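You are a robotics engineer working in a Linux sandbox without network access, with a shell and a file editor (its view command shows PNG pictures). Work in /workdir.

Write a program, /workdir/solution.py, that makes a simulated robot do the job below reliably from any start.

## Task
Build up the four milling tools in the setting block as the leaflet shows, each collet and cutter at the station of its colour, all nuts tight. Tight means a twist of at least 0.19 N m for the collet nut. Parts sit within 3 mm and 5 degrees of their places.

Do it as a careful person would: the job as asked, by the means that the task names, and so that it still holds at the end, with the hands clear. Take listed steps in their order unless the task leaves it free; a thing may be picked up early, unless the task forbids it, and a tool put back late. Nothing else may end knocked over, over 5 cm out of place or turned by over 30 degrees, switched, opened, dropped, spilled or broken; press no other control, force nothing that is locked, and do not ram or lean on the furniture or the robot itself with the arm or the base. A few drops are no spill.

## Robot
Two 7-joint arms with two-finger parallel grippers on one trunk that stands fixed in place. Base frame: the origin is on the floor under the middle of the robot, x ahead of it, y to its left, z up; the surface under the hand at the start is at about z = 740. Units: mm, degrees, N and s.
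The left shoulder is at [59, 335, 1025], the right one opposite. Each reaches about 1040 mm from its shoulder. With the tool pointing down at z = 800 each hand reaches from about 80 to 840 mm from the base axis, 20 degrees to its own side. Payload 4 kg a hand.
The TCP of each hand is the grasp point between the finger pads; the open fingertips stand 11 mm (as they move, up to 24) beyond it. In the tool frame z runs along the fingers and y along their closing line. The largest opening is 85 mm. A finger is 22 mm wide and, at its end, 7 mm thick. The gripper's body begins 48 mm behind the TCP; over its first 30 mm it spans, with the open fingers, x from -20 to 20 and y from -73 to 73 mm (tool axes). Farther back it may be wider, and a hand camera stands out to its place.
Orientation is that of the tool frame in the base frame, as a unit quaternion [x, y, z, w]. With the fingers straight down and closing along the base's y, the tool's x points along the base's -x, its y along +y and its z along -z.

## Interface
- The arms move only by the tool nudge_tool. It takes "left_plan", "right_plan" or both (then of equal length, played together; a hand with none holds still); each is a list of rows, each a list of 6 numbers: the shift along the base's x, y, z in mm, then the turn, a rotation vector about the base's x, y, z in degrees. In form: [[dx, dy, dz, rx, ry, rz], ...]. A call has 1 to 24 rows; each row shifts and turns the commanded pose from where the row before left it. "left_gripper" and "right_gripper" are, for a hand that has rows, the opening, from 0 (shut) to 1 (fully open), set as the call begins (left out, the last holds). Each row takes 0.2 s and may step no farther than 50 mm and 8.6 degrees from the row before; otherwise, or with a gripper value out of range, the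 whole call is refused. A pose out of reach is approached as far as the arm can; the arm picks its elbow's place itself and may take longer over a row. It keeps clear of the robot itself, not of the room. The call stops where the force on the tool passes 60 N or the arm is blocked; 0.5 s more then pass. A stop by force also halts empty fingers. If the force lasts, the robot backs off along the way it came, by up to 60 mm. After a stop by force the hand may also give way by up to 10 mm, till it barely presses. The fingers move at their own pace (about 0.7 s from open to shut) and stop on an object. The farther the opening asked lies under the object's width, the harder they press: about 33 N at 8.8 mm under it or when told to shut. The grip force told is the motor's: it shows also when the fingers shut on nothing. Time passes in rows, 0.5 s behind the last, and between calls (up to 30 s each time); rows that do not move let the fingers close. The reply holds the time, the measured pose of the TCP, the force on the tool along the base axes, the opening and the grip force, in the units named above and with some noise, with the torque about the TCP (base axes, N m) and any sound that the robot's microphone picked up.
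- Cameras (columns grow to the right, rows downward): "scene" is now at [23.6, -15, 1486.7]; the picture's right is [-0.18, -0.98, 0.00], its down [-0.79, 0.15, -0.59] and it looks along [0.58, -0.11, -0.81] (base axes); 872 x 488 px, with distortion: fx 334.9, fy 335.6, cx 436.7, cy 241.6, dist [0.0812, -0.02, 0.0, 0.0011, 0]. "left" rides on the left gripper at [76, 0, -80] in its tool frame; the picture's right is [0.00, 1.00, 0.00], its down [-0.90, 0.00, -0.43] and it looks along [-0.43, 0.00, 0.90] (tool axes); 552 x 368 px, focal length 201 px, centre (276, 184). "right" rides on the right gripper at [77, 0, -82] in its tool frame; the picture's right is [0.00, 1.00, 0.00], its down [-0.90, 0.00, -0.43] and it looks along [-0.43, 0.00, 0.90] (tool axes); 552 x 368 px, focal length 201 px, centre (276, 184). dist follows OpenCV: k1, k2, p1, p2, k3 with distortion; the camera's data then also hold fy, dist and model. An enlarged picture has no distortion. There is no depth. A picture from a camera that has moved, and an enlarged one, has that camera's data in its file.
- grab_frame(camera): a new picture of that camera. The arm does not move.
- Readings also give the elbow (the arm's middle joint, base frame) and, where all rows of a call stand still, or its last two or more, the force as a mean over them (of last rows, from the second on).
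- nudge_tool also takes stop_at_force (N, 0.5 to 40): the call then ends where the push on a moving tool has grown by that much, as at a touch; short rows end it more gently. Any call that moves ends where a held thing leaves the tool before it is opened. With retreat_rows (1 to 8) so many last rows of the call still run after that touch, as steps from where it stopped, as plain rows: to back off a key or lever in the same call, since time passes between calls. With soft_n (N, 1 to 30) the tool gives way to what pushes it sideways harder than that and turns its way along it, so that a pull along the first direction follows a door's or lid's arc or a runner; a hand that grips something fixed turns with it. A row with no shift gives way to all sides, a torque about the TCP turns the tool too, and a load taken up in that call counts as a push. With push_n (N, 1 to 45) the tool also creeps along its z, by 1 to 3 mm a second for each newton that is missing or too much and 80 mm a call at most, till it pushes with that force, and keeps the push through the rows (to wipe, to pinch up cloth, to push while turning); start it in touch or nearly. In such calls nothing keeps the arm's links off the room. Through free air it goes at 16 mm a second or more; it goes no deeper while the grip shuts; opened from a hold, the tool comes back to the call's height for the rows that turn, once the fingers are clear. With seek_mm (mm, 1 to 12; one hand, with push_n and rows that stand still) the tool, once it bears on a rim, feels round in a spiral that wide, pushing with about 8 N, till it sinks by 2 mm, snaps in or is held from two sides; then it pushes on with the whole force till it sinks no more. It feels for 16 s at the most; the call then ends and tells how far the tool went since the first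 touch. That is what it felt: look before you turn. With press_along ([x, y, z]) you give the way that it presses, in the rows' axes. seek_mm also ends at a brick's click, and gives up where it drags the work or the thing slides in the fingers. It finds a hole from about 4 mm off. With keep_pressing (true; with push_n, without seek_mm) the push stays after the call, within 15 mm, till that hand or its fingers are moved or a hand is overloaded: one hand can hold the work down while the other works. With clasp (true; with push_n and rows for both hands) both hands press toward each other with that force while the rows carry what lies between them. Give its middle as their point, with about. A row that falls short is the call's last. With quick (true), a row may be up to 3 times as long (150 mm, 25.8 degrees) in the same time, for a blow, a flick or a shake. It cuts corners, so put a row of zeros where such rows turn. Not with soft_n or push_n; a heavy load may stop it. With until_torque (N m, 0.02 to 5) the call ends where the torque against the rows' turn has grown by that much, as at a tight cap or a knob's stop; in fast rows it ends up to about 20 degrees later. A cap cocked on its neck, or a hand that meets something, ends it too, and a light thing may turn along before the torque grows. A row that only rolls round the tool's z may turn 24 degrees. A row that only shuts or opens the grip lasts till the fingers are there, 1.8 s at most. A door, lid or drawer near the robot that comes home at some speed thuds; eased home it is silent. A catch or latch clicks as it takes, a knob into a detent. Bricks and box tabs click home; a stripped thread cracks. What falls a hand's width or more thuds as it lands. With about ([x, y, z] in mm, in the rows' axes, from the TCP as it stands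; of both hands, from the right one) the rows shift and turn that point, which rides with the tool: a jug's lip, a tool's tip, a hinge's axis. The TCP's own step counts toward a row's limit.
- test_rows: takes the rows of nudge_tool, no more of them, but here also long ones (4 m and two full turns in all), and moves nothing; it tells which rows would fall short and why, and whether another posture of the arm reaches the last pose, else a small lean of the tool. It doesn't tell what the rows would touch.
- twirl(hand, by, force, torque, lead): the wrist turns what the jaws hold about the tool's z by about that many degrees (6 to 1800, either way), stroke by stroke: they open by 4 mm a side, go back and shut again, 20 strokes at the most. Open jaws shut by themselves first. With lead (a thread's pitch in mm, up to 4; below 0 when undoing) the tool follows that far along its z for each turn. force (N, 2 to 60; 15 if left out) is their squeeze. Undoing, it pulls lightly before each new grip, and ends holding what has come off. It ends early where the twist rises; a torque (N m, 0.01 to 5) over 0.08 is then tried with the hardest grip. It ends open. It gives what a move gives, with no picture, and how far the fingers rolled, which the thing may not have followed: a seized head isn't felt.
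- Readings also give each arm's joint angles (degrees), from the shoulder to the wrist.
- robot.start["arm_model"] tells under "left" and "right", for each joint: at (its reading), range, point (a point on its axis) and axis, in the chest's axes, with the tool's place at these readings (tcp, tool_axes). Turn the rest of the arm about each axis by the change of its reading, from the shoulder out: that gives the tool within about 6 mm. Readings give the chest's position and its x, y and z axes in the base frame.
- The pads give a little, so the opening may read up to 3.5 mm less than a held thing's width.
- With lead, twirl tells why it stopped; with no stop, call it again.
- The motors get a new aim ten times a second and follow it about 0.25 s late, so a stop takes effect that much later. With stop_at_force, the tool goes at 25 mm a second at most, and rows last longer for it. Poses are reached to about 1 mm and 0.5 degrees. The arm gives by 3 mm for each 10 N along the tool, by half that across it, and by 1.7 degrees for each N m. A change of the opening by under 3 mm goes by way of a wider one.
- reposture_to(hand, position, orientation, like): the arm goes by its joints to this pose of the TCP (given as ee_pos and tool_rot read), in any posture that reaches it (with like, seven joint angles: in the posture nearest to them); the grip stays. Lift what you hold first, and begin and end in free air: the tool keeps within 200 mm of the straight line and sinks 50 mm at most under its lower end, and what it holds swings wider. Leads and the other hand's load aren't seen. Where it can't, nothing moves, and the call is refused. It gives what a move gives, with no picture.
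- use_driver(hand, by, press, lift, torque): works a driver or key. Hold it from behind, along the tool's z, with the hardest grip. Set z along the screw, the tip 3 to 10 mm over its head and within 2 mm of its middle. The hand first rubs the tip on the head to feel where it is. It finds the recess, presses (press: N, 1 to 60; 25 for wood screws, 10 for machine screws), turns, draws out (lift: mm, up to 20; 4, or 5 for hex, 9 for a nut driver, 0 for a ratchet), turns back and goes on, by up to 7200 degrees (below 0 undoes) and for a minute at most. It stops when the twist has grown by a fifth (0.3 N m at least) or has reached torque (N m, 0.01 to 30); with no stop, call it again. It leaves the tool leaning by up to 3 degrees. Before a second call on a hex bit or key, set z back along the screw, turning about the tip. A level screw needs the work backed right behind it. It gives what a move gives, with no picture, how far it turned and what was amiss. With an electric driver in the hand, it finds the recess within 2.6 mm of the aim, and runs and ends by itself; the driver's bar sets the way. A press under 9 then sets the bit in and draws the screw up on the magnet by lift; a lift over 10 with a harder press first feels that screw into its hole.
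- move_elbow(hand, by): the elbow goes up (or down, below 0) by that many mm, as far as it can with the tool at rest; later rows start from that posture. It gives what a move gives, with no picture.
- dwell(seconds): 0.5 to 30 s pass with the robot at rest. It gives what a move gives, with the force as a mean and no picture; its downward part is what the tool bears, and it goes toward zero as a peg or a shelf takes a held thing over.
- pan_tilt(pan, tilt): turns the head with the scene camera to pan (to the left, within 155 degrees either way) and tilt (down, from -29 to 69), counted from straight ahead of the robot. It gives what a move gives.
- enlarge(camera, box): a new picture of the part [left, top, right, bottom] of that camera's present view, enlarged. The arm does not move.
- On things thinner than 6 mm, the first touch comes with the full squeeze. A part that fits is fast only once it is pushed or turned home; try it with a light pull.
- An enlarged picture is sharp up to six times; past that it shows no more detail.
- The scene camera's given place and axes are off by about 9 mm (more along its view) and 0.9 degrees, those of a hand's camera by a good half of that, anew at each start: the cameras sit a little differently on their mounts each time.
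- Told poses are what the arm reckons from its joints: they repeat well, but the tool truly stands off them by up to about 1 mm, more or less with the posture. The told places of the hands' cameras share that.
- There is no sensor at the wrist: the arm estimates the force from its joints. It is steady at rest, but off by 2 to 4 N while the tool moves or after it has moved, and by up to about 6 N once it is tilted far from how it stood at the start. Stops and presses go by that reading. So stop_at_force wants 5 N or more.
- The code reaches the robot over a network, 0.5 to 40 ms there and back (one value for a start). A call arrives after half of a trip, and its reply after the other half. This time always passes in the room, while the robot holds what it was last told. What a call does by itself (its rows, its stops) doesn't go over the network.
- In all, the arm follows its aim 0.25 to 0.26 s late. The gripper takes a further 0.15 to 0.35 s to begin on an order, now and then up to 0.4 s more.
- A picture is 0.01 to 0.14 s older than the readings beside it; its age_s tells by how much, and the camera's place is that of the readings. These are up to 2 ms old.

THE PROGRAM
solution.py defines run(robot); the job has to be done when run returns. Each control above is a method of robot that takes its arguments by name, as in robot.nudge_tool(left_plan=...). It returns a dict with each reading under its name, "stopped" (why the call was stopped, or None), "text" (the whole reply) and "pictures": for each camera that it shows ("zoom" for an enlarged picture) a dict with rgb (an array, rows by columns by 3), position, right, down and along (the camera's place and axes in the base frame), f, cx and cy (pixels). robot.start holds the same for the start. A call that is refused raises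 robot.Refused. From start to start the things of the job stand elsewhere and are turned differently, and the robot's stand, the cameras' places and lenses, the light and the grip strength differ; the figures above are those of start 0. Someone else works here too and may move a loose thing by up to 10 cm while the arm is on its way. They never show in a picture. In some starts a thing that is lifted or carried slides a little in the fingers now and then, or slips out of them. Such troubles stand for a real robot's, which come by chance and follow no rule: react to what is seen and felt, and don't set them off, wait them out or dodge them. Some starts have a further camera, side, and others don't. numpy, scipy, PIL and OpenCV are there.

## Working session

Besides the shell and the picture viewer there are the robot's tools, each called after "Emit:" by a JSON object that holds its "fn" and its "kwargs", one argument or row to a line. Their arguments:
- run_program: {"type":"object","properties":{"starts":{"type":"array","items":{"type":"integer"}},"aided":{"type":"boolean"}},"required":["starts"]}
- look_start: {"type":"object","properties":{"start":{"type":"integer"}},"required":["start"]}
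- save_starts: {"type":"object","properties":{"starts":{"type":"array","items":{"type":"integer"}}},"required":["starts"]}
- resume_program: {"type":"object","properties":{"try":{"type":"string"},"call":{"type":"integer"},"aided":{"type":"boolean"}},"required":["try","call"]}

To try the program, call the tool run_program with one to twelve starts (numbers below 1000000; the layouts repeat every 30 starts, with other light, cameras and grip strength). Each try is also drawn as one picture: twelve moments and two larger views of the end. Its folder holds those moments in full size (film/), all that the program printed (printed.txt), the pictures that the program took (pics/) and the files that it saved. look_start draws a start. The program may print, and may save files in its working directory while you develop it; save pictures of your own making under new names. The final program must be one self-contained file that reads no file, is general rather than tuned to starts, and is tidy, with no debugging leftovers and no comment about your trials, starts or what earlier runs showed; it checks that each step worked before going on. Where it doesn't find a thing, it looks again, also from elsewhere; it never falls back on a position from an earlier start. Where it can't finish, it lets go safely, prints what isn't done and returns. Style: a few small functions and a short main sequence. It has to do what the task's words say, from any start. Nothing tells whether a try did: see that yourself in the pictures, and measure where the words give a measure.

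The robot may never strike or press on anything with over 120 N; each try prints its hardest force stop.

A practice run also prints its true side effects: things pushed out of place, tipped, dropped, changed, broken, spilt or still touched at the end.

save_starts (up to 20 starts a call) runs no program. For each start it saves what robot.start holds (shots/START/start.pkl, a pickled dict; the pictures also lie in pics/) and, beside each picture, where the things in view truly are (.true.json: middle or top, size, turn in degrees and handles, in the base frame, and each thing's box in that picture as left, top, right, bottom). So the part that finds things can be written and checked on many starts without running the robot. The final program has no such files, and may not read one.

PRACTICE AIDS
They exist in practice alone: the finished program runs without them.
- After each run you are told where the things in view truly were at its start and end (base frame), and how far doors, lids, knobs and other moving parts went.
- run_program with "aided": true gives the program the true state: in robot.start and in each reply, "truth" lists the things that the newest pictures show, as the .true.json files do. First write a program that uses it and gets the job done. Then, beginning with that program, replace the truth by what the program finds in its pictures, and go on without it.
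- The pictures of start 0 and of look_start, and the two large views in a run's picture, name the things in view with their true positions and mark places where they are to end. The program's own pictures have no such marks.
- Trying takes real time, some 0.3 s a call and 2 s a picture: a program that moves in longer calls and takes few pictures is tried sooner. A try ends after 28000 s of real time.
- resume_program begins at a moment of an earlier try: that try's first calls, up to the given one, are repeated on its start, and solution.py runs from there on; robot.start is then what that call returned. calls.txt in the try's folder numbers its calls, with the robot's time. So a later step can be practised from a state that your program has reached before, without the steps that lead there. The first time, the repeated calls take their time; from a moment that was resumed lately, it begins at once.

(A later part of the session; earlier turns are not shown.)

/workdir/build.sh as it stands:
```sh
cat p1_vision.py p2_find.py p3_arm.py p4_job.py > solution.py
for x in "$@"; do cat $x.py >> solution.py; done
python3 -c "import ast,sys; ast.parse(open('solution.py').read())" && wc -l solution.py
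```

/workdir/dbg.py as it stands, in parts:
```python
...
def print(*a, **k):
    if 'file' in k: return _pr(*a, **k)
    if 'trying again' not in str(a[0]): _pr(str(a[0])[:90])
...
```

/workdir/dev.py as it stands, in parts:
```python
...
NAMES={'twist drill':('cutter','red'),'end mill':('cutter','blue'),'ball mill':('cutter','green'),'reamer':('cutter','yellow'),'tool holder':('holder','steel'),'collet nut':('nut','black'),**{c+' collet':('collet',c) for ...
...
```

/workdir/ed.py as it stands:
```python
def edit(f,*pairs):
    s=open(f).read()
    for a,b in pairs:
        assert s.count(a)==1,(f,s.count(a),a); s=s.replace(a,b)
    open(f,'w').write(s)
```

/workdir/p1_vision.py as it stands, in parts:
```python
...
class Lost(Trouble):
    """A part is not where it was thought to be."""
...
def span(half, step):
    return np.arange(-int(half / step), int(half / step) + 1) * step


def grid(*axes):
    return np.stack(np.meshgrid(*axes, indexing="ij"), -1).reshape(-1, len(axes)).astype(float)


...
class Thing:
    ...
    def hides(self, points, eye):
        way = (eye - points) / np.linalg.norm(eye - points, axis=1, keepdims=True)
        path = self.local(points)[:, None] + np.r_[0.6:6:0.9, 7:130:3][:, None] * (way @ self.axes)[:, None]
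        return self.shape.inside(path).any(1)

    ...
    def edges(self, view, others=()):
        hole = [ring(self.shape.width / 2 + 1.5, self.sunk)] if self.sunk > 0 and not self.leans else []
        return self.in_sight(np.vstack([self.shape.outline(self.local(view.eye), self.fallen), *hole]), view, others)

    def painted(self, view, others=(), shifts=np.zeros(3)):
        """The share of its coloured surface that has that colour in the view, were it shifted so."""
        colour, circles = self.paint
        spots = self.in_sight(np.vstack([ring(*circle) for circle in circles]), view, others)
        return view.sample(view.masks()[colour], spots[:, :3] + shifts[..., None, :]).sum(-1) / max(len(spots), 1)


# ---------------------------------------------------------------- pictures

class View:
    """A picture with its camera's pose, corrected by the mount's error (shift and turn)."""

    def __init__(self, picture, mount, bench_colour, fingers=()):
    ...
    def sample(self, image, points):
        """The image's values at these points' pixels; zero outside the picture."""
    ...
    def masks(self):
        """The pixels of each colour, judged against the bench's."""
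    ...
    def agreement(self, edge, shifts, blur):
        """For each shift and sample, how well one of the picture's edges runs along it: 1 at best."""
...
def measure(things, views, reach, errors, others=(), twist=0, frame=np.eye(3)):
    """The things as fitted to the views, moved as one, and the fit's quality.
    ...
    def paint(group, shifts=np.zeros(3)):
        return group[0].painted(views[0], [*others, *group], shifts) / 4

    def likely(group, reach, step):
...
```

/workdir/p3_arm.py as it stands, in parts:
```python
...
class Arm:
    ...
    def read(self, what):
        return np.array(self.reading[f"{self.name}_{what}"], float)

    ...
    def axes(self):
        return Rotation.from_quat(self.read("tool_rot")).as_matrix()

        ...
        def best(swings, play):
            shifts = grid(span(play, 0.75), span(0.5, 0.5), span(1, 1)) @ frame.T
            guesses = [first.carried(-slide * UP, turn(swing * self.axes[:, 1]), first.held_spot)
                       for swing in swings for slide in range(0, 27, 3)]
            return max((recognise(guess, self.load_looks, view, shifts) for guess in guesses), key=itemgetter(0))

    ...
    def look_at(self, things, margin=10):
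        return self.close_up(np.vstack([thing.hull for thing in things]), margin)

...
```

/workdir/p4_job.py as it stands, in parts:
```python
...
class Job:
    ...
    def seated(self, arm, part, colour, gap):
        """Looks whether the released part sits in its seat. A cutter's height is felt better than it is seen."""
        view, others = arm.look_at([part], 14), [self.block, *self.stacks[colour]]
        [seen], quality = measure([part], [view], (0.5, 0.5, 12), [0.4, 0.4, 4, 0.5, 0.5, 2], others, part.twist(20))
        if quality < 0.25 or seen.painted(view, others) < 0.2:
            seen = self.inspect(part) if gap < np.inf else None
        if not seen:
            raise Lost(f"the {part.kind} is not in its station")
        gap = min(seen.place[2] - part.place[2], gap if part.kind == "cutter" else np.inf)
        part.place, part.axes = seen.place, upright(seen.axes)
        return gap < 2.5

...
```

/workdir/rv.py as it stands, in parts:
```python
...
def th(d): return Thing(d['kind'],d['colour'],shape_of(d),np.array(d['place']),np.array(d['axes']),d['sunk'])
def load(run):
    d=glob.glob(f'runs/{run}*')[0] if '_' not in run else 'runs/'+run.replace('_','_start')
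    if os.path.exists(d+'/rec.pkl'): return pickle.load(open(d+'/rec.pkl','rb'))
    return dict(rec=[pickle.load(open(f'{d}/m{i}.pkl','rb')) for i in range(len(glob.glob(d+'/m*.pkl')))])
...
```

```bash
cd /workdir && grep -n "genexpr> cutter" runs/022_start156/log.txt | cut -c1-220 | head -70; ls runs/022_start156 | head -20
```

```text
215:[258 343]  M 33 <genexpr> cutter q 0.20 p 0.67 moved [ -1.4   6.9 -14.3] at [ 778.  -471.   748.1] err [  3.4   1.5 -16.1] tilt 25.7/12
216:[258 343]  M 34 <genexpr> cutter q 0.35 p 0.46 moved [-5.7  1.9  3.1] at [ 768.4 -476.   764.3] err [-0.1 -2.7  0.9] tilt 23.4/12
217:[258 343]  M 35 <genexpr> cutter q 0.34 p 0.48 moved [-0.5  1.9  3.6] at [ 768.1 -476.1  764.4] err [-0.2 -2.7  0.9] tilt 23.5/12
218:[258 343]  M 36 <genexpr> cutter q 0.21 p 0.52 moved [-2.7  3.3  4.1] at [ 760.4 -474.7  765.1] err [-0.8 -1.8  1.8] tilt 22.9/12
219:[258 343]  M 37 <genexpr> cutter q 0.17 p 0.60 moved [-4.1  1.6  5.4] at [ 753.6 -476.3  767.2] err [-2.5 -2.8  2.8] tilt 26.5/12
220:[258 343]  M 38 <genexpr> cutter q 0.54 p 0.60 moved [-5.8  5.2  4.1] at [ 773.8 -467.3  764.5] err [ 0.  -1.5  2.7] tilt 17.2/12
221:[258 343]  M 39 <genexpr> cutter q 0.65 p 0.60 moved [-5.1  5.4  4.8] at [ 769.  -467.1  764.1] err [-0.3 -1.4  3. ] tilt 13.4/12
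222:[258 343]  M 40 <genexpr> cutter q 0.46 p 0.67 moved [-3.3  3.9  3.9] at [ 765.2 -468.7  762.7] err [-0.8 -1.4  1.4] tilt 14.2/12
223:[258 343]  M 41 <genexpr> cutter q 0.28 p 0.62 moved [-1.9  2.2  4. ] at [ 761.1 -470.4  763. ] err [-1.3 -1.7  1.3] tilt 16.6/12
224:[258 343]  M 42 <genexpr> cutter q 0.18 p 0.50 moved [-4.4  1.1  5.7] at [ 753.  -471.4  765.6] err [-3.3 -2.2  2.8] tilt 20.9/12
225:[258 343]  M 43 <genexpr> cutter q 0.43 p 0.60 moved [-4.2 -0.6  6.3] at [ 775.5 -467.6  765.5] err [-0.  -1.5  3.1] tilt 19.3/12
226:[258 343]  M 44 <genexpr> cutter q 0.67 p 0.62 moved [-5.1  1.1  6.2] at [ 769.1 -465.9  764.2] err [-0.4 -1.3  3.3] tilt 12.1/12
227:[258 343]  M 45 <genexpr> cutter q 0.54 p 0.62 moved [-2.7  2.1  6.8] at [ 765.9 -464.9  764.4] err [-0.9 -1.2  3.8] tilt 9.5/12
228:[258 343]  M 46 <genexpr> cutter q 0.45 p 0.60 moved [-2.5  3.7  4.3] at [ 760.4 -463.3  762.1] err [-1.8 -1.1  1.6] tilt 8.1/12
229:[258 343]  M 47 <genexpr> cutter q 0.29 p 0.56 moved [-0.6  4.9  7.3] at [ 756.7 -462.1  765.9] err [-1.3 -0.9  5.1] tilt 11.3/12
230:[258 343]  M 48 <genexpr> cutter q 0.29 p 0.67 moved [-5.   2.   4.1] at [ 774.8 -459.4  762.7] err [ 0.3 -0.5  1.6] tilt 13.4/12
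231:[258 343]  M 49 <genexpr> cutter q 0.41 p 0.44 moved [-0.8 -1.5  2.8] at [ 773.4 -462.8  760.2] err [ 1.4 -1.7 -0.6] tilt 11.1/12
232:[258 343]  M 50 <genexpr> cutter q 0.27 p 0.71 moved [-2.1  1.4  3.5] at [ 766.5 -459.8  760.4] err [-0.3 -0.8  0.3] tilt 3.7/12
233:[258 343]  M 51 <genexpr> cutter q 0.20 p 0.58 moved [-4.3  1.4  4.1] at [ 758.5 -459.9  761.3] err [-1.5 -0.9  0.9] tilt 7.3/12
234:[258 343]  M 52 <genexpr> cutter q 0.26 p 0.56 moved [-4.5  0.6  4.6] at [ 752.7 -460.8  762.7] err [-2.3 -1.   1.4] tilt 14.4/12
235:[258 343]  M 53 <genexpr> cutter q 0.12 p 0.64 moved [-3.   1.7  3.6] at [ 776.8 -454.   762.3] err [ 0.5 -0.2  0.6] tilt 16.2/12
236:[258 343]  M 54 <genexpr> cutter q 0.30 p 0.60 moved [-4.5  0.9 10.6] at [ 769.7 -454.7  768.2] err [-0.9 -0.   7.8] tilt 8.3/12
237:[258 343]  M 55 <genexpr> cutter q 0.19 p 0.67 moved [-0.9  1.2  3. ] at [ 767.7 -454.4  760. ] err [ 0.  -0.  -0.1] tilt 5.1/12
238:[258 343]  M 56 <genexpr> cutter q 0.07 p 0.60 moved [-3.4  1.2  3.3] at [ 759.4 -454.4  760.5] err [-0.8 -0.3  0.2] tilt 7.7/12
239:[258 343]  M 57 <genexpr> cutter q 0.19 p 0.35 moved [-5.9  1.6  6.7] at [ 751.2 -454.   764.8] err [-3.7  0.9  3.5] tilt 14.2/12
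276:[302 408]  M 63 <genexpr> cutter q 0.30 p 0.21 moved [ -7.3  10.3 -14.5] at [ 730.3 -556.5  742.9] err [ -4.5   4.4 -17.5] tilt 7.9/13
277:[302 408]  M 64 <genexpr> cutter q 0.18 p 0.48 moved [-4.   2.2  6.8] at [ 727.9 -564.6  763.9] err [-0.4 -2.8  3.9] tilt 1.4/13
278:[302 408]  M 65 <genexpr> cutter q 0.13 p 0.46 moved [-2.2  2.9  5.1] at [ 723.9 -563.9  762.6] err [-0.3 -3.2  2.3] tilt 6.5/13
279:[302 408]  M 66 <genexpr> cutter q 0.20 p 0.42 moved [0.5 1.7 3.8] at [ 721.1 -564.9  762.2] err [-0.8 -3.2  1.6] tilt 9.8/13
280:[302 408]  M 67 <genexpr> cutter q 0.12 p 0.38 moved [-5.4  1.5  5.5] at [ 709.7 -565.   765.7] err [-3.1 -3.4  2.4] tilt 22.7/13
281:[302 408]  M 68 <genexpr> cutter q 0.30 p 0.00 moved [  8.5  -8.3 -17.3] at [ 746.  -569.4  740.3] err [ 12.   -9.7 -20. ] tilt 7.0/13
282:[302 408]  M 69 <genexpr> cutter q 0.50 p 0.18 moved [-3.7  2.9 12.6] at [ 728.1 -558.2  769.9] err [-0.  -3.3  9.4] tilt 8.4/13
283:[302 408]  M 70 <genexpr> cutter q 0.43 p 0.46 moved [-2.2  3.3  4.8] at [ 724.  -557.8  762.4] err [-0.4 -2.2  1.8] tilt 9.8/13
284:[302 408]  M 71 <genexpr> cutter q 0.33 p 0.42 moved [-3.5  2.6 13. ] at [ 717.1 -558.4  771.7] err [-1.8 -3.1 10. ] tilt 15.9/13
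285:[302 408]  M 72 <genexpr> cutter q 0.21 p 0.46 moved [-5.   2.4  5.4] at [ 710.2 -558.5  765.8] err [-2.9 -2.1  2.4] tilt 23.2/13
286:[302 408]  M 73 <genexpr> cutter q 0.45 p 0.00 moved [-1.5  2.3  5.5] at [ 735.8 -553.1  764. ] err [ 2.  -1.2  2.7] tilt 14.2/13
287:[302 408]  M 74 <genexpr> cutter q 0.61 p 0.50 moved [-7.1  1.6  5.4] at [ 724.6 -553.9  763.6] err [-0.9 -1.4  2.6] tilt 12.7/13
288:[302 408]  M 75 <genexpr> cutter q 0.60 p 0.52 moved [-1.9  1.5  5.1] at [ 724.3 -553.9  763.6] err [-0.9 -1.4  2.6] tilt 12.8/13
289:[302 408]  M 76 <genexpr> cutter q 0.60 p 0.71 moved [1.5 1.5 3.7] at [ 722.2 -554.   763.2] err [-0.6 -1.2  2. ] tilt 14.2/13
290:[302 408]  M 77 <genexpr> cutter q 0.37 p 0.46 moved [-1.3  1.3  4.1] at [ 714.  -554.2  765.3] err [-2.2 -1.2  2.5] tilt 21.1/13
291:[302 408]  M 78 <genexpr> cutter q 0.30 p 0.40 moved [-2.4  1.2  5.1] at [ 734.7 -548.7  765.2] err [ 0.2 -1.1  2.6] tilt 20.1/13
292:[302 408]  M 79 <genexpr> cutter q 0.30 p 0.64 moved [-3.5  2.1  4.7] at [ 728.2 -547.9  764.4] err [ 0.  -0.8  2.1] tilt 19.4/13
293:[302 408]  M 80 <genexpr> cutter q 0.47 p 0.67 moved [-3.3 -3.1  7.6] at [ 722.9 -553.1  767.8] err [-0.9 -2.   6.3] tilt 15.4/13
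294:[302 408]  M 81 <genexpr> cutter q 0.43 p 0.31 moved [-1.5  0.6  3.9] at [ 719.3 -549.4  765.1] err [-1.6 -0.8  2.4] tilt 20.6/13
295:[302 408]  M 82 <genexpr> cutter q 0.36 p 0.45 moved [-0.9  1.9  3.7] at [ 714.6 -548.2  766.6] err [-2.2 -0.4  2.5] tilt 25.3/13
296:[302 408]  M 83 <genexpr> cutter q 0.19 p 0.46 moved [-1.   2.3 -3.1] at [ 736.  -542.4  759.2] err [ 1.7  1.2 -4.9] tilt 25.6/13
297:[302 408]  M 84 <genexpr> cutter q 0.25 p 0.52 moved [-1.6  0.4  3.8] at [ 730.  -544.3  765.8] err [ 0.2 -0.4  2.1] tilt 24.0/13
298:[302 408]  M 85 <genexpr> cutter q 0.27 p 0.54 moved [-0.7 -0.3  2.6] at [ 725.5 -545.1  765. ] err [-0.  -0.5  1.5] tilt 23.5/13
299:[302 408]  M 86 <genexpr> cutter q 0.25 p 0.46 moved [-0.2 -0.4  1.6] at [ 720.7 -545.2  765. ] err [-0.3 -0.5  0.9] tilt 25.5/13
300:[302 408]  M 87 <genexpr> cutter q 0.24 p 0.31 moved [-4.   1.1  4. ] at [ 711.8 -544.   769.1] err [-3.1  0.2  2.9] tilt 31.5/13
310:[321 437]  M 89 <genexpr> cutter q 0.33 p 0.25 moved [ -7.8   9.7 -16.8] at [ 729.8 -557.   740.6] err [ -4.4   4.  -19.7] tilt 7.1/13
311:[321 437]  M 90 <genexpr> cutter q 0.20 p 0.50 moved [-3.3  2.7  7.2] at [ 728.6 -564.   764.2] err [ 0.2 -2.9  4.2] tilt 0.9/13
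312:[321 437]  M 91 <genexpr> cutter q 0.11 p 0.46 moved [-2.1  2.8  5.4] at [ 724.1 -563.8  762.8] err [ 0.2 -2.3  2.5] tilt 7.0/13
313:[321 437]  M 92 <genexpr> cutter q 0.15 p 0.46 moved [-0.9  2.4 11.8] at [ 719.7 -564.1  770.2] err [-1.  -3.7  9.4] tilt 11.4/13
314:[321 437]  M 93 <genexpr> cutter q 0.15 p 0.44 moved [-0.6  3.4  3.8] at [ 714.6 -562.9  763.9] err [-0.4 -2.3  1.5] tilt 19.5/13
315:[321 437]  M 94 <genexpr> cutter q 0.21 p 0.52 moved [-5.7 -0.  12.3] at [ 731.8 -561.   770. ] err [-0.  -3.3  9.7] tilt 6.0/13
316:[321 437]  M 95 <genexpr> cutter q 0.22 p 0.54 moved [-3.1  1.9 12.4] at [ 728.7 -559.   769.7] err [-0.1 -3.2  9.4] tilt 7.1/13
317:[321 437]  M 96 <genexpr> cutter q 0.42 p 0.54 moved [-3.4  3.3  4.2] at [ 722.8 -557.6  761.9] err [-0.  -2.2  1. ] tilt 11.5/13
318:[321 437]  M 97 <genexpr> cutter q 0.41 p 0.50 moved [-2.6  3.7  4.1] at [ 718.  -557.2  762.8] err [-0.7 -2.   1.1] tilt 16.3/13
319:[321 437]  M 98 <genexpr> cutter q 0.29 p 0.38 moved [-3.5  4.6  4.7] at [ 711.8 -556.2  765.1] err [-2.1 -1.9  1.7] tilt 23.2/13
320:[321 437]  M 99 <genexpr> cutter q 0.37 p 0.51 moved [-3.5  2.   4.4] at [ 733.9 -553.2  762.9] err [ 0.8 -1.5  1.7] tilt 13.9/13
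321:[321 437]  M 100 <genexpr> cutter q 0.58 p 0.61 moved [-6.8 -0.4 11.6] at [ 724.9 -555.6  769.8] err [-0.3 -3.   8.8] tilt 12.5/13
322:[321 437]  M 101 <genexpr> cutter q 0.58 p 0.64 moved [-1.4 -0.2 11.2] at [ 724.8 -555.5  769.8] err [-0.4 -2.9  8.7] tilt 12.7/13
323:[321 437]  M 102 <genexpr> cutter q 0.59 p 0.56 moved [ 4.  -0.3 10.2] at [ 724.7 -555.6  769.8] err [-0.3 -3.   8.8] tilt 12.8/13
324:[321 437]  M 103 <genexpr> cutter q 0.40 p 0.49 moved [0.4 1.  2.5] at [ 715.8 -554.3  763.8] err [-1.2 -1.4  1.2] tilt 20.2/13
325:[321 437]  M 104 <genexpr> cutter q 0.23 p 0.49 moved [-1.9  0.5  3.7] at [ 735.3 -549.3  763.8] err [ 1.1 -1.   1.5] tilt 19.1/13
326:[321 437]  M 105 <genexpr> cutter q 0.27 p 0.62 moved [-2.7  1.2  3.3] at [ 729.  -548.6  763.2] err [ 0.7 -1.   1. ] tilt 18.6/13
327:[321 437]  M 106 <genexpr> cutter q 0.60 p 0.58 moved [-2.5 -4.3 10.2] at [ 723.7 -554.1  770.4] err [-0.6 -2.8  9. ] tilt 14.8/13
328:[321 437]  M 107 <genexpr> cutter q 0.38 p 0.33 moved [-3.8  0.7 11.9] at [ 717.  -549.2  773.1] err [-1.5 -1.9  9.3] tilt 24.4/13
329:[321 437]  M 108 <genexpr> cutter q 0.36 p 0.44 moved [ 3.1 -0.7  8.7] at [ 718.6 -550.6  771.6] err [-0.8 -2.5  8.4] tilt 22.5/13
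calls.txt
film
film.png
g1.pkl
g115.pkl
g117.pkl
g122.pkl
g127.pkl
g13.pkl
g131.pkl
g137.pkl
g143.pkl
g149.pkl
g17.pkl
g21.pkl
g25.pkl
g29.pkl
g5.pkl
g59.pkl
g9.pkl
```

```bash
cd /workdir && cat > t34.py <<'EOF'
exec(open('ly.py').read().split("if __name__=='__main__':\n    for s")[0])
import sys
# replay recorded inspections of leaning cutters: groups of consecutive <genexpr> cutter measures
for d in sorted(glob.glob('runs/022_start*')):
    L=open(d+'/log.txt').read(); groups={}
    for m in re.finditer(r'\[(\d+) \d+\]\s+M (\d+) <genexpr> cutter',L): groups.setdefault(m[1],[]).append(int(m[2]))
    for c,ms in groups.items():
        R=[pickle.load(open(f'{d}/m{i}.pkl','rb')) for i in ms]; r=R[0]; W=[View(*x) for x in r['views']]
        others=[th(o) for o in r['others']]; g0=th(r['things'][0])
        T=min([t for t in r['truth'] if NAMES.get(t['name'])==('cutter',g0.colour)] or [dict(centre=[0,0,0])],key=lambda t:np.linalg.norm(g0.middle-t['centre']))
        old=max(R,key=lambda r:r['q']); o=th(old['out'][0])
        res=[measure([th(x['things'][0])],W,x['reach'],x['errors'],others,0) for x in R]
        new=max(res,key=lambda x:x[1]); new2=max(res,key=lambda x:x[1]+np.mean([x[0][0].painted(v,others) for v in W])/4)
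        f=lambda t,q:f"{q:.2f} {(t.middle-T['centre']).round(1)} {np.degrees(np.arccos(t.axes[2,2])):.0f} p {[round(float(t.painted(v,others)),2) for v in W]}"
        print(d[-3:],c,len(ms),T.get('tilt'),'old',f(o,old['q']),'| new',f(new[0][0],new[1]),'| rank',f(new2[0][0],new2[1]),flush=True)
EOF
python3 - <<'EOF'
from ed import edit
edit('p1_vision.py',
("""        return group[0].painted(views[0], [*others, *group], shifts) / 4
""","""        return np.mean([group[0].painted(view, [*others, *group], shifts) for view in views], 0) / 4
"""),
("""        return view.sample(view.masks()[colour], spots[:, :3] + shifts[..., None, :]).sum(-1) / max(len(spots), 1)
""","""        return view.sample(view.masks()[colour], spots[:, :3] + shifts[..., None, :]).sum(-1) / max(len(spots), 1)

    def lets_through(self, behind, view, others):
        \"\"\"How clearly the view shows those edges of the thing behind that this one should hide: 1 at best.\"\"\"
        edge = behind.edges(view, others)
        edge = edge[self.hides(edge[:, :3], view.eye)]
        return view.agreement(edge, grid(span(1, 0.5), span(1, 0.5), [0]), 0.3).sum(1).max() / (len(edge) + 3)
"""))
edit('p4_job.py',
("""        view, others = arm.look_at([part], 14), [self.block, *self.stacks[colour]]
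        [seen], quality""","""        view, others = arm.look_at([part], 14), [self.block, *self.stacks[colour]]
        if part.kind == "cutter" and part.lets_through(others[-1], view, others) > 0.42:
            raise Lost("the collet is still empty")
        [seen], quality"""))
EOF
bash build.sh dbg && head -12 rv.py && time python3 t34.py
```

```text
1530 solution.py
# review of recorded measures
import pickle, sys, glob
exec(open('dev.py').read())
def shape_of(d):
    k=d['kind']
    return BLOCK if k=='block' else HOLDER if k=='holder' else NUT if k=='nut' else (collet if k=='collet' else cutter)(SIZES[d['colour']])
def th(d): return Thing(d['kind'],d['colour'],shape_of(d),np.array(d['place']),np.array(d['axes']),d['sunk'])
def load(run):
    d=glob.glob(f'runs/{run}*')[0] if '_' not in run else 'runs/'+run.replace('_','_start')
    if os.path.exists(d+'/rec.pkl'): return pickle.load(open(d+'/rec.pkl','rb'))
    return dict(rec=[pickle.load(open(f'{d}/m{i}.pkl','rb')) for i in range(len(glob.glob(d+'/m*.pkl')))])
def truth_of(r,t):
131 334 25 12 old 0.68 [ 0.3 -0.5  1. ] 12 p [0.0, 0.81] | new 0.68 [ 0.3 -0.5  1. ] 12 p [0.0, 0.81] | rank 0.68 [ 0.3 -0.5  1. ] 12 p [0.0, 0.81]
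131 381 25 14 old 0.58 [ 1.5 -1.3 -0.5] 10 p [0.31, 0.73] | new 0.58 [ 1.5 -1.3 -0.5] 10 p [0.31, 0.73] | rank 0.58 [ 1.5 -1.3 -0.5] 10 p [0.31, 0.73]
134 269 25 13 old 0.75 [-0.1  0.5  1.2] 13 p [0.67, 0.69] | new 0.75 [-0.1  0.5  1.2] 13 p [0.67, 0.69] | rank 0.75 [-0.1  0.5  1.2] 13 p [0.67, 0.69]
134 335 25 9 old 0.57 [1.2 0.2 1.2] 9 p [0.04, 0.67] | new 0.57 [1.2 0.2 1.2] 9 p [0.04, 0.67] | rank 0.57 [1.2 0.2 1.2] 9 p [0.04, 0.67]
135 300 25 13 old 0.72 [-0.4 -1.7  2.4] 13 p [0.56, 0.73] | new 0.72 [-0.4 -1.6  2.4] 13 p [0.56, 0.73] | rank 0.72 [-0.4 -1.6  2.4] 13 p [0.56, 0.73]
135 367 25 11 old 0.75 [ 0.2 -1.7  2.6] 11 p [0.69, 0.74] | new 0.75 [ 0.2 -1.7  2.6] 11 p [0.69, 0.74] | rank 0.75 [ 0.2 -1.7  2.6] 11 p [0.69, 0.74]
137 274 25 9 old 0.74 [ 0.9 -0.5  2.1] 10 p [0.77, 0.79] | new 0.74 [ 0.9 -0.5  2. ] 9 p [0.75, 0.79] | rank 0.74 [ 0.9 -0.5  2. ] 9 p [0.75, 0.79]
137 319 25 13 old 0.73 [ 0.7 -0.1  1.2] 14 p [0.62, 0.53] | new 0.73 [ 0.7 -0.1  0.9] 14 p [0.6, 0.57] | rank 0.73 [ 0.7 -0.1  0.9] 14 p [0.65, 0.58]
138 249 25 10 old 0.65 [1.3 0.5 1.9] 14 p [0.0, 0.75] | new 0.65 [1.3 0.5 1.9] 14 p [0.0, 0.75] | rank 0.65 [1.3 0.5 1.9] 14 p [0.0, 0.75]
138 295 25 11 old 0.58 [-0.   0.7  1.4] 11 p [0.02, 0.75] | new 0.60 [0.2 0.3 1.2] 11 p [0.02, 0.73] | rank 0.60 [-0.   0.7  1.5] 11 p [0.02, 0.75]
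154 262 25 16 old 0.72 [ 0.5 -1.1  1. ] 15 p [0.53, 0.82] | new 0.72 [ 0.5 -1.1  1. ] 15 p [0.53, 0.82] | rank 0.72 [ 0.5 -1.1  1. ] 15 p [0.53, 0.82]
154 345 25 12 old 0.67 [ 1.  -1.3  0.2] 12 p [0.67, 0.69] | new 0.67 [ 1.  -1.3  0.2] 12 p [0.67, 0.69] | rank 0.67 [ 1.  -1.3  0.3] 12 p [0.69, 0.73]
155 252 25 13 old 0.76 [ 1.7 -0.5 -0.2] 12 p [0.11, 0.84] | new 0.76 [ 1.7 -0.5 -0.2] 12 p [0.11, 0.87] | rank 0.76 [ 1.7 -0.5 -0.2] 12 p [0.11, 0.87]
155 321 25 9 old 0.65 [0.2 0.6 4.6] 10 p [0.0, 0.62] | new 0.65 [0.2 0.6 4.6] 10 p [0.0, 0.62] | rank 0.65 [0.2 0.6 4.6] 10 p [0.0, 0.62]
156 258 25 12 old 0.67 [-0.4 -1.3  3.3] 12 p [0.62, 0.46] | new 0.66 [-0.1 -1.8  0.9] 12 p [0.46, 0.69] | rank 0.66 [-0.1 -1.8  0.9] 12 p [0.46, 0.69]
156 302 25 13 old 0.61 [-0.9 -1.4  2.6] 13 p [0.5, 0.75] | new 0.61 [-0.9 -1.4  2.6] 13 p [0.5, 0.75] | rank 0.60 [-0.6 -1.2  2. ] 14 p [0.71, 0.71]
156 321 25 13 old 0.60 [-0.6 -2.8  9. ] 15 p [0.58, 0.0] | new 0.60 [-0.4 -1.7  1.7] 12 p [0.38, 0.79] | rank 0.60 [-0.4 -1.7  1.7] 12 p [0.38, 0.79]
real	1m19.533s
user	1m18.751s
sys	0m0.543s
```

```bash
cd /workdir && awk 'length>120' p*.py; python3 mock.py 2 2>&1 | tail -5; ls runs | sed 's/_start/ /' | awk '{a[$1]=a[$1]" "$2} END{for(k in a) print k, a[k]}' | sort
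```

```text
200 calls 1497 rows
002  0
003  0
004  0
005  0
006  1 12 18 2 3 7
007  0
008  0
009  0
010  1 2 3 4 5 6 7 8
011  1 10 13 17 2 3 5 6 8 9
012  1 13 2 3 5 6 8 9
013  5
014  1 10 11 2 3 4 7 8 9
015  32 33 35 36 39 40 42 43
016  33 35 36 39 42 44 46
017  62 63 65 67 70 72 76
018  100 102 103 104 93 95 96 99
019  10 106 107 108 109 13 3 8 9
020  121 122 124 13 131 134 135 137
021  131 134 135 137 138 139 150 153
022  131 134 135 137 138 154 155 156
```

Emit:
{"fn": "run_program", "kwargs": {
  "starts": [181,182,183,186,187,189,190,192,196],
  "aided": true
}}

```text
start 181: the program ran to its end; ended at 1045 s after 406 calls; force stops 0; side effects: none; picture: runs/023_start181/film.png
truly, at the start (base frame, mm): tool holder middle [832.0, 151.0, 780.0], turned -15.0 degrees; red collet middle [627.0, -604.0, 758.0], turned 107.0 degrees; twist drill middle [681.0, -411.0, 786.0], turned -95.0 degrees; tool holder middle [708.0, -234.0, 780.0], turned -44.0 degrees; blue collet middle [598.0, -494.0, 758.0], turned 150.0 degrees; end mill middle [673.0, -511.0, 786.0], turned -95.0 degrees; tool holder middle [477.0, -99.0, 780.0], turned -11.0 degrees; green collet middle [591.0, -551.0, 758.0], turned 23.0 degrees; ball mill middle [685.0, -361.0, 786.0], turned -95.0 degrees; tool holder middle [636.0, 247.0, 780.0], turned 95.0 degrees; yellow collet middle [376.0, -482.0, 758.0], turned 51.0 degrees; reamer middle [677.0, -461.0, 786.0], turned -95.0 degrees; collet nut middle [429.0, 270.0, 753.0], turned 82.0 degrees; collet nut middle [367.0, 89.0, 753.0], turned -27.0 degrees; collet nut middle [465.0, 89.0, 753.0], turned -94.0 degrees; collet nut middle [390.0, -6.0, 753.0], turned 23.0 degrees
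truly, at the end (base frame, mm): tool holder middle [580.0, -162.0, 793.0], turned -90.0 degrees; twist drill middle [580.0, -86.0, 844.0], turned -96.0 degrees; tool holder middle [580.0, -314.0, 793.0], turned -89.0 degrees; end mill middle [580.0, -161.0, 844.0], turned -96.0 degrees; tool holder middle [580.0, -238.0, 793.0], turned -89.0 degrees; ball mill middle [580.0, -237.0, 844.0], turned -93.0 degrees; tool holder middle [580.0, -86.0, 793.0], turned 91.0 degrees; yellow collet middle [580.0, -314.0, 828.0], turned 51.0 degrees; reamer middle [580.0, -314.0, 844.0], turned -95.0 degrees; collet nut middle [580.0, -86.0, 838.0], turned -149.0 degrees; collet nut middle [580.0, -238.0, 838.0], turned 84.0 degrees; collet nut middle [580.0, -162.0, 838.0], turned 14.0 degrees; collet nut middle [580.0, -314.0, 838.0], turned 134.0 degrees; collet rack middle [530.0, -510.0, 748.0], turned -90.0 degrees; shank rack middle [679.0, -436.0, 754.0], turned -95.0 degrees

start 182: the program ran to its end; ended at 1381 s after 532 calls; force stops 0; side effects: none; picture: runs/023_start182/film.png
truly, at the start (base frame, mm): tool holder middle [772.0, -285.0, 780.0], turned -146.0 degrees; red collet middle [418.0, -543.0, 758.0], turned 21.0 degrees; twist drill middle [727.0, -509.0, 786.0], turned -126.0 degrees; tool holder middle [904.0, 145.0, 780.0], turned 129.0 degrees; blue collet middle [422.0, -383.0, 758.0], turned -109.0 degrees; end mill middle [668.0, -590.0, 786.0], turned -126.0 degrees; tool holder middle [864.0, 53.0, 780.0], turned 112.0 degrees; green collet middle [575.0, -701.0, 751.0], turned 17.0 degrees; ball mill middle [756.0, -468.0, 786.0], turned -126.0 degrees; tool holder middle [752.0, -120.0, 780.0], turned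 -167.0 degrees; yellow collet middle [512.0, -508.0, 758.0], turned 140.0 degrees; reamer middle [698.0, -549.0, 786.0], turned -126.0 degrees; collet nut middle [597.0, 229.0, 753.0], turned -34.0 degrees; collet nut middle [384.0, -20.0, 753.0], turned 23.0 degrees; collet nut middle [440.0, -120.0, 753.0], turned 177.0 degrees; collet nut middle [521.0, -194.0, 753.0], turned -144.0 degrees
truly, at the end (base frame, mm): tool holder middle [630.0, -364.0, 793.0], turned -92.0 degrees; twist drill middle [630.0, -136.0, 844.0], turned -130.0 degrees; tool holder middle [630.0, -136.0, 793.0], turned 90.0 degrees; blue collet middle [630.0, -213.0, 828.0], turned -109.0 degrees; end mill middle [631.0, -213.0, 844.0], turned -125.0 degrees; tool holder middle [630.0, -213.0, 793.0], turned 89.0 degrees; ball mill middle [630.0, -288.0, 844.0], turned -128.0 degrees; tool holder middle [630.0, -288.0, 793.0], turned -92.0 degrees; yellow collet middle [630.0, -365.0, 828.0], turned 136.0 degrees; reamer middle [630.0, -364.0, 844.0], turned -31.0 degrees; collet nut middle [630.0, -136.0, 838.0], turned 80.0 degrees; collet nut middle [630.0, -213.0, 838.0], turned 136.0 degrees; collet nut middle [630.0, -288.0, 838.0], turned -2.0 degrees; collet nut middle [630.0, -364.0, 838.0], turned -46.0 degrees; collet rack middle [587.0, -575.0, 748.0], turned -93.0 degrees; shank rack middle [712.0, -529.0, 754.0], turned -126.0 degrees

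start 183: the program ran to its end; ended at 1068 s after 421 calls; force stops 0; side effects: none; picture: runs/023_start183/film.png
truly, at the start (base frame, mm): tool holder middle [654.0, -57.0, 780.0], turned 6.0 degrees; red collet middle [509.0, -579.0, 758.0], turned -157.0 degrees; twist drill middle [794.0, -563.0, 786.0], turned -58.0 degrees; tool holder middle [558.0, -299.0, 780.0], turned 114.0 degrees; blue collet middle [549.0, -457.0, 758.0], turned -132.0 degrees; end mill middle [847.0, -647.0, 786.0], turned -58.0 degrees; tool holder middle [761.0, -326.0, 780.0], turned -152.0 degrees; green collet middle [558.0, -620.0, 758.0], turned -10.0 degrees; tool holder middle [638.0, 217.0, 780.0], turned 170.0 degrees; yellow collet middle [444.0, -405.0, 758.0], turned -83.0 degrees; reamer middle [820.0, -605.0, 786.0], turned -58.0 degrees; collet nut middle [456.0, 161.0, 753.0], turned 113.0 degrees; collet nut middle [543.0, -9.0, 753.0], turned -103.0 degrees; collet nut middle [570.0, 115.0, 753.0], turned -146.0 degrees; collet nut middle [557.0, -221.0, 753.0], turned 39.0 degrees; holder rack middle [750.0, 50.0, 751.0], turned -90.0 degrees
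truly, at the end (base frame, mm): tool holder middle [680.0, -212.0, 793.0], turned 92.0 degrees; red collet middle [680.0, -136.0, 828.0], turned -164.0 degrees; twist drill middle [680.0, -136.0, 844.0], turned -17.0 degrees; tool holder middle [680.0, -288.0, 793.0], turned 91.0 degrees; end mill middle [680.0, -212.0, 844.0], turned -75.0 degrees; tool holder middle [680.0, -364.0, 793.0], turned -91.0 degrees; green collet middle [680.0, -288.0, 828.0], turned -12.0 degrees; ball mill middle [680.0, -288.0, 844.0], turned -57.0 degrees; tool holder middle [680.0, -136.0, 793.0], turned 89.0 degrees; yellow collet middle [680.0, -365.0, 828.0], turned -85.0 degrees; reamer middle [680.0, -365.0, 844.0], turned -59.0 degrees; collet nut middle [680.0, -136.0, 838.0], turned -87.0 degrees; collet nut middle [680.0, -288.0, 838.0], turned 2.0 degrees; collet nut middle [680.0, -212.0, 838.0], turned 30.0 degrees; collet nut middle [680.0, -364.0, 838.0], turned 108.0 degrees; collet rack middle [630.0, -560.0, 748.0], turned -90.0 degrees

start 186: the program ran to its end; ended at 1037 s after 408 calls; force stops 0; side effects: none; picture: runs/023_start186/film.png
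truly, at the start (base frame, mm): tool holder middle [623.0, 321.0, 780.0], turned -58.0 degrees; red collet middle [624.0, -479.0, 758.0], turned 73.0 degrees; twist drill middle [769.0, -464.0, 786.0], turned -115.0 degrees; tool holder middle [741.0, -43.0, 780.0], turned -81.0 degrees; blue collet middle [515.0, -288.0, 758.0], turned 54.0 degrees; end mill middle [726.0, -554.0, 786.0], turned -115.0 degrees; tool holder middle [523.0, -196.0, 780.0], turned -21.0 degrees; green collet middle [517.0, -647.0, 758.0], turned -62.0 degrees; ball mill middle [790.0, -419.0, 786.0], turned -115.0 degrees; tool holder middle [401.0, 152.0, 780.0], turned 156.0 degrees; yellow collet middle [491.0, -414.0, 758.0], turned -98.0 degrees; reamer middle [747.0, -509.0, 786.0], turned -115.0 degrees; collet nut middle [490.0, 325.0, 753.0], turned 121.0 degrees; collet nut middle [494.0, 211.0, 753.0], turned -6.0 degrees; collet nut middle [565.0, 142.0, 753.0], turned -72.0 degrees; collet nut middle [341.0, -45.0, 753.0], turned 25.0 degrees
truly, at the end (base frame, mm): tool holder middle [630.0, -36.0, 793.0], turned -88.0 degrees; twist drill middle [630.0, -36.0, 844.0], turned -117.0 degrees; tool holder middle [630.0, -188.0, 793.0], turned -90.0 degrees; end mill middle [630.0, -112.0, 844.0], turned -103.0 degrees; tool holder middle [630.0, -264.0, 793.0], turned -89.0 degrees; ball mill middle [630.0, -187.0, 844.0], turned -116.0 degrees; tool holder middle [630.0, -112.0, 793.0], turned 88.0 degrees; yellow collet middle [630.0, -264.0, 828.0], turned -100.0 degrees; reamer middle [630.0, -263.0, 844.0], turned -115.0 degrees; collet nut middle [630.0, -36.0, 838.0], turned -131.0 degrees; collet nut middle [630.0, -112.0, 838.0], turned 155.0 degrees;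 collet nut middle [630.0, -188.0, 838.0], turned 29.0 degrees; collet nut middle [630.0, -264.0, 838.0], turned -152.0 degrees; collet rack middle [580.0, -460.0, 748.0], turned -90.0 degrees; shank rack middle [757.0, -486.0, 754.0], turned -115.0 degrees

start 187: the program ran to its end; ended at 1031 s after 391 calls; force stops 0; side effects: none; picture: runs/023_start187/film.png
truly, at the start (base frame, mm): tool holder middle [635.0, 189.0, 780.0], turned -159.0 degrees; red collet middle [639.0, -567.0, 758.0], turned 150.0 degrees; twist drill middle [739.0, -426.0, 786.0], turned -74.0 degrees; tool holder middle [723.0, -221.0, 780.0], turned -2.0 degrees; blue collet middle [482.0, -506.0, 758.0], turned 108.0 degrees; end mill middle [767.0, -522.0, 786.0], turned -74.0 degrees; tool holder middle [751.0, -91.0, 780.0], turned -90.0 degrees; green collet middle [780.0, -695.0, 758.0], turned -160.0 degrees; ball mill middle [725.0, -378.0, 786.0], turned -74.0 degrees; tool holder middle [503.0, -199.0, 780.0], turned 29.0 degrees; yellow collet middle [580.0, -535.0, 762.0], turned -90.0 degrees; reamer middle [753.0, -474.0, 786.0], turned -74.0 degrees; collet nut middle [540.0, 182.0, 753.0], turned -160.0 degrees; collet nut middle [419.0, 151.0, 753.0], turned -103.0 degrees; collet nut middle [552.0, -22.0, 753.0], turned 106.0 degrees; collet nut middle [373.0, -83.0, 753.0], turned -118.0 degrees
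truly, at the end (base frame, mm): tool holder middle [630.0, -136.0, 793.0], turned -89.0 degrees; red collet middle [630.0, -136.0, 828.0], turned 146.0 degrees; twist drill middle [630.0, -136.0, 844.0], turned -32.0 degrees; tool holder middle [630.0, -364.0, 793.0], turned -90.0 degrees; end mill middle [630.0, -212.0, 844.0], turned -73.0 degrees; tool holder middle [630.0, -212.0, 793.0], turned -90.0 degrees; ball mill middle [630.0, -288.0, 844.0], turned -76.0 degrees; tool holder middle [630.0, -288.0, 793.0], turned 89.0 degrees; yellow collet middle [630.0, -365.0, 828.0], turned -89.0 degrees; reamer middle [630.0, -364.0, 844.0], turned -74.0 degrees; collet nut middle [630.0, -136.0, 838.0], turned 9.0 degrees; collet nut middle [630.0, -212.0, 838.0], turned 2.0 degrees; collet nut middle [630.0, -288.0, 838.0], turned -150.0 degrees; collet nut middle [630.0, -364.0, 838.0], turned -13.0 degrees; collet rack middle [580.0, -560.0, 748.0], turned -90.0 degrees; shank rack middle [746.0, -450.0, 754.0], turned -74.0 degrees

start 189: the program ran to its end; ended at 1036 s after 399 calls; force stops 0; side effects: none; picture: runs/023_start189/film.png
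truly, at the start (base frame, mm): tool holder middle [533.0, -136.0, 780.0], turned -64.0 degrees; red collet middle [629.0, -516.0, 762.0], turned -90.0 degrees; twist drill middle [737.0, -476.0, 786.0], turned -65.0 degrees; tool holder middle [527.0, 295.0, 780.0], turned 12.0 degrees; blue collet middle [420.0, -372.0, 758.0], turned -170.0 degrees; end mill middle [779.0, -567.0, 786.0], turned -65.0 degrees; tool holder middle [680.0, 287.0, 780.0], turned 39.0 degrees; green collet middle [656.0, -641.0, 758.0], turned -72.0 degrees; ball mill middle [716.0, -430.0, 786.0], turned -65.0 degrees; tool holder middle [815.0, -160.0, 780.0], turned 158.0 degrees; yellow collet middle [494.0, -523.0, 758.0], turned 86.0 degrees; reamer middle [758.0, -521.0, 786.0], turned -65.0 degrees; collet nut middle [475.0, 176.0, 753.0], turned 109.0 degrees; collet nut middle [588.0, 174.0, 753.0], turned -90.0 degrees; collet nut middle [448.0, 46.0, 753.0], turned -138.0 degrees; collet nut middle [602.0, -2.0, 753.0], turned -6.0 degrees
truly, at the end (base frame, mm): tool holder middle [680.0, -238.0, 793.0], turned -89.0 degrees; twist drill middle [680.0, -86.0, 844.0], turned -14.0 degrees; tool holder middle [680.0, -86.0, 793.0], turned -89.0 degrees; end mill middle [680.0, -162.0, 844.0], turned -45.0 degrees; tool holder middle [680.0, -162.0, 793.0], turned 90.0 degrees; ball mill middle [680.0, -237.0, 844.0], turned -64.0 degrees; tool holder middle [680.0, -314.0, 793.0], turned 92.0 degrees; yellow collet middle [680.0, -315.0, 828.0], turned 89.0 degrees; reamer middle [680.0, -314.0, 844.0], turned -64.0 degrees; collet nut middle [680.0, -86.0, 838.0], turned -107.0 degrees; collet nut middle [680.0, -162.0, 838.0], turned 16.0 degrees; collet nut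 middle [680.0, -238.0, 838.0], turned 36.0 degrees; collet nut middle [680.0, -314.0, 838.0], turned 51.0 degrees; collet rack middle [628.0, -491.0, 748.0], turned -90.0 degrees; shank rack middle [747.0, -498.0, 754.0], turned -66.0 degrees

start 190: the program ran to its end; ended at 1039 s after 408 calls; force stops 0; side effects: none; picture: runs/023_start190/film.png
truly, at the start (base frame, mm): tool holder middle [440.0, -153.0, 780.0], turned -176.0 degrees; red collet middle [401.0, -423.0, 758.0], turned -133.0 degrees; tool holder middle [664.0, 255.0, 780.0], turned 133.0 degrees; blue collet middle [496.0, -395.0, 758.0], turned 95.0 degrees; end mill middle [752.0, -602.0, 786.0], turned -83.0 degrees; tool holder middle [855.0, 78.0, 780.0], turned 120.0 degrees; green collet middle [488.0, -597.0, 758.0], turned -2.0 degrees; ball mill middle [733.0, -453.0, 786.0], turned -83.0 degrees; tool holder middle [765.0, -299.0, 780.0], turned -146.0 degrees; yellow collet middle [419.0, -363.0, 758.0], turned -13.0 degrees; reamer middle [745.0, -552.0, 786.0], turned -83.0 degrees; collet nut middle [415.0, 169.0, 753.0], turned 123.0 degrees; collet nut middle [502.0, 92.0, 753.0], turned 162.0 degrees; collet nut middle [450.0, 20.0, 753.0], turned -96.0 degrees; collet nut middle [523.0, -59.0, 753.0], turned -153.0 degrees; holder rack middle [700.0, 100.0, 751.0], turned -90.0 degrees
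truly, at the end (base frame, mm): tool holder middle [630.0, -239.0, 793.0], turned -90.0 degrees; twist drill middle [630.0, -86.0, 844.0], turned -81.0 degrees; tool holder middle [630.0, -86.0, 793.0], turned 91.0 degrees; end mill middle [630.0, -162.0, 844.0], turned -63.0 degrees; tool holder middle [630.0, -163.0, 793.0], turned 90.0 degrees; ball mill middle [630.0, -238.0, 844.0], turned -83.0 degrees; tool holder middle [630.0, -315.0, 793.0], turned -90.0 degrees; yellow collet middle [630.0, -315.0, 828.0], turned -13.0 degrees; reamer middle [630.0, -315.0, 844.0], turned -80.0 degrees; collet nut middle [630.0, -86.0, 838.0], turned -59.0 degrees; collet nut middle [630.0, -163.0, 838.0], turned -19.0 degrees; collet nut middle [630.0, -239.0, 838.0], turned 15.0 degrees; collet nut middle [630.0, -315.0, 838.0], turned -36.0 degrees; collet rack middle [580.0, -510.0, 748.0], turned -90.0 degrees; shank rack middle [742.0, -528.0, 754.0], turned -83.0 degrees

start 192: the program ran to its end; ended at 1056 s after 400 calls; force stops 0; side effects: none; picture: runs/023_start192/film.png
truly, at the start (base frame, mm): tool holder middle [619.0, 278.0, 780.0], turned -64.0 degrees; red collet middle [603.0, -454.0, 758.0], turned 40.0 degrees; twist drill middle [718.0, -501.0, 786.0], turned -104.0 degrees; tool holder middle [735.0, 176.0, 780.0], turned -47.0 degrees; blue collet middle [478.0, -349.0, 758.0], turned 43.0 degrees; end mill middle [694.0, -598.0, 786.0], turned -104.0 degrees; tool holder middle [706.0, -125.0, 780.0], turned 111.0 degrees; green collet middle [429.0, -604.0, 758.0], turned 54.0 degrees; ball mill middle [730.0, -452.0, 786.0], turned -104.0 degrees; tool holder middle [652.0, -34.0, 780.0], turned -176.0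 degrees; yellow collet middle [443.0, -469.0, 758.0], turned 87.0 degrees; reamer middle [706.0, -549.0, 786.0], turned -104.0 degrees; collet nut middle [452.0, 324.0, 753.0], turned 168.0 degrees; collet nut middle [357.0, 195.0, 753.0], turned 87.0 degrees; collet nut middle [487.0, 103.0, 753.0], turned -117.0 degrees; collet nut middle [488.0, -115.0, 753.0], turned -48.0 degrees
truly, at the end (base frame, mm): tool holder middle [580.0, -86.0, 793.0], turned -89.0 degrees; twist drill middle [580.0, -86.0, 844.0], turned -51.0 degrees; tool holder middle [580.0, -162.0, 793.0], turned -91.0 degrees; end mill middle [580.0, -162.0, 844.0], turned -68.0 degrees; tool holder middle [580.0, -314.0, 793.0], turned 90.0 degrees; ball mill middle [580.0, -239.0, 844.0], turned -110.0 degrees; tool holder middle [580.0, -238.0, 793.0], turned 90.0 degrees; yellow collet middle [580.0, -315.0, 828.0], turned 84.0 degrees; reamer middle [580.0, -314.0, 844.0], turned -104.0 degrees; collet nut middle [580.0, -86.0, 838.0], turned -117.0 degrees; collet nut middle [580.0, -162.0, 838.0], turned -95.0 degrees; collet nut middle [580.0, -238.0, 838.0], turned -2.0 degrees; collet nut middle [580.0, -314.0, 838.0], turned 128.0 degrees; collet rack middle [530.0, -510.0, 748.0], turned -90.0 degrees; shank rack middle [711.0, -525.0, 754.0], turned -104.0 degrees

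start 196: the program ran to its end; ended at 1119 s after 445 calls; force stops 0; side effects: none; picture: runs/023_start196/film.png
truly, at the start (base frame, mm): tool holder middle [756.0, 321.0, 780.0], turned 2.0 degrees; red collet middle [411.0, -361.0, 758.0], turned 71.0 degrees; twist drill middle [755.0, -330.0, 786.0], turned -102.0 degrees; tool holder middle [657.0, 355.0, 780.0], turned -120.0 degrees; blue collet middle [554.0, -304.0, 758.0], turned -144.0 degrees; end mill middle [734.0, -428.0, 786.0], turned -102.0 degrees; tool holder middle [464.0, -19.0, 780.0], turned 55.0 degrees; green collet middle [419.0, -478.0, 758.0], turned 2.0 degrees; ball mill middle [766.0, -281.0, 786.0], turned -102.0 degrees; tool holder middle [732.0, -126.0, 780.0], turned -14.0 degrees; yellow collet middle [669.0, -389.0, 758.0], turned 18.0 degrees; reamer middle [745.0, -379.0, 786.0], turned -102.0 degrees; collet nut middle [447.0, 362.0, 753.0], turned 69.0 degrees; collet nut middle [518.0, 291.0, 753.0], turned -171.0 degrees; collet nut middle [478.0, 204.0, 753.0], turned 156.0 degrees; collet nut middle [524.0, 79.0, 753.0], turned -36.0 degrees
truly, at the end (base frame, mm): tool holder middle [630.0, -112.0, 793.0], turned -92.0 degrees; twist drill middle [630.0, -36.0, 844.0], turned -101.0 degrees; tool holder middle [630.0, -36.0, 793.0], turned -88.0 degrees; blue collet middle [630.0, -113.0, 828.0], turned -150.0 degrees; tool holder middle [630.0, -188.0, 793.0], turned 89.0 degrees; ball mill middle [630.0, -188.0, 844.0], turned -104.0 degrees; tool holder middle [630.0, -264.0, 793.0], turned -90.0 degrees; yellow collet middle [630.0, -264.0, 828.0], turned 105.0 degrees; reamer middle [630.0, -264.0, 844.0], turned -101.0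 degrees; collet nut middle [630.0, -36.0, 838.0], turned 175.0 degrees; collet nut middle [630.0, -112.0, 838.0], turned 7.0 degrees; collet nut middle [630.0, -188.0, 838.0], turned -100.0 degrees; collet nut middle [630.0, -264.0, 838.0], turned 73.0 degrees; collet rack middle [580.0, -460.0, 748.0], turned -90.0 degrees
```

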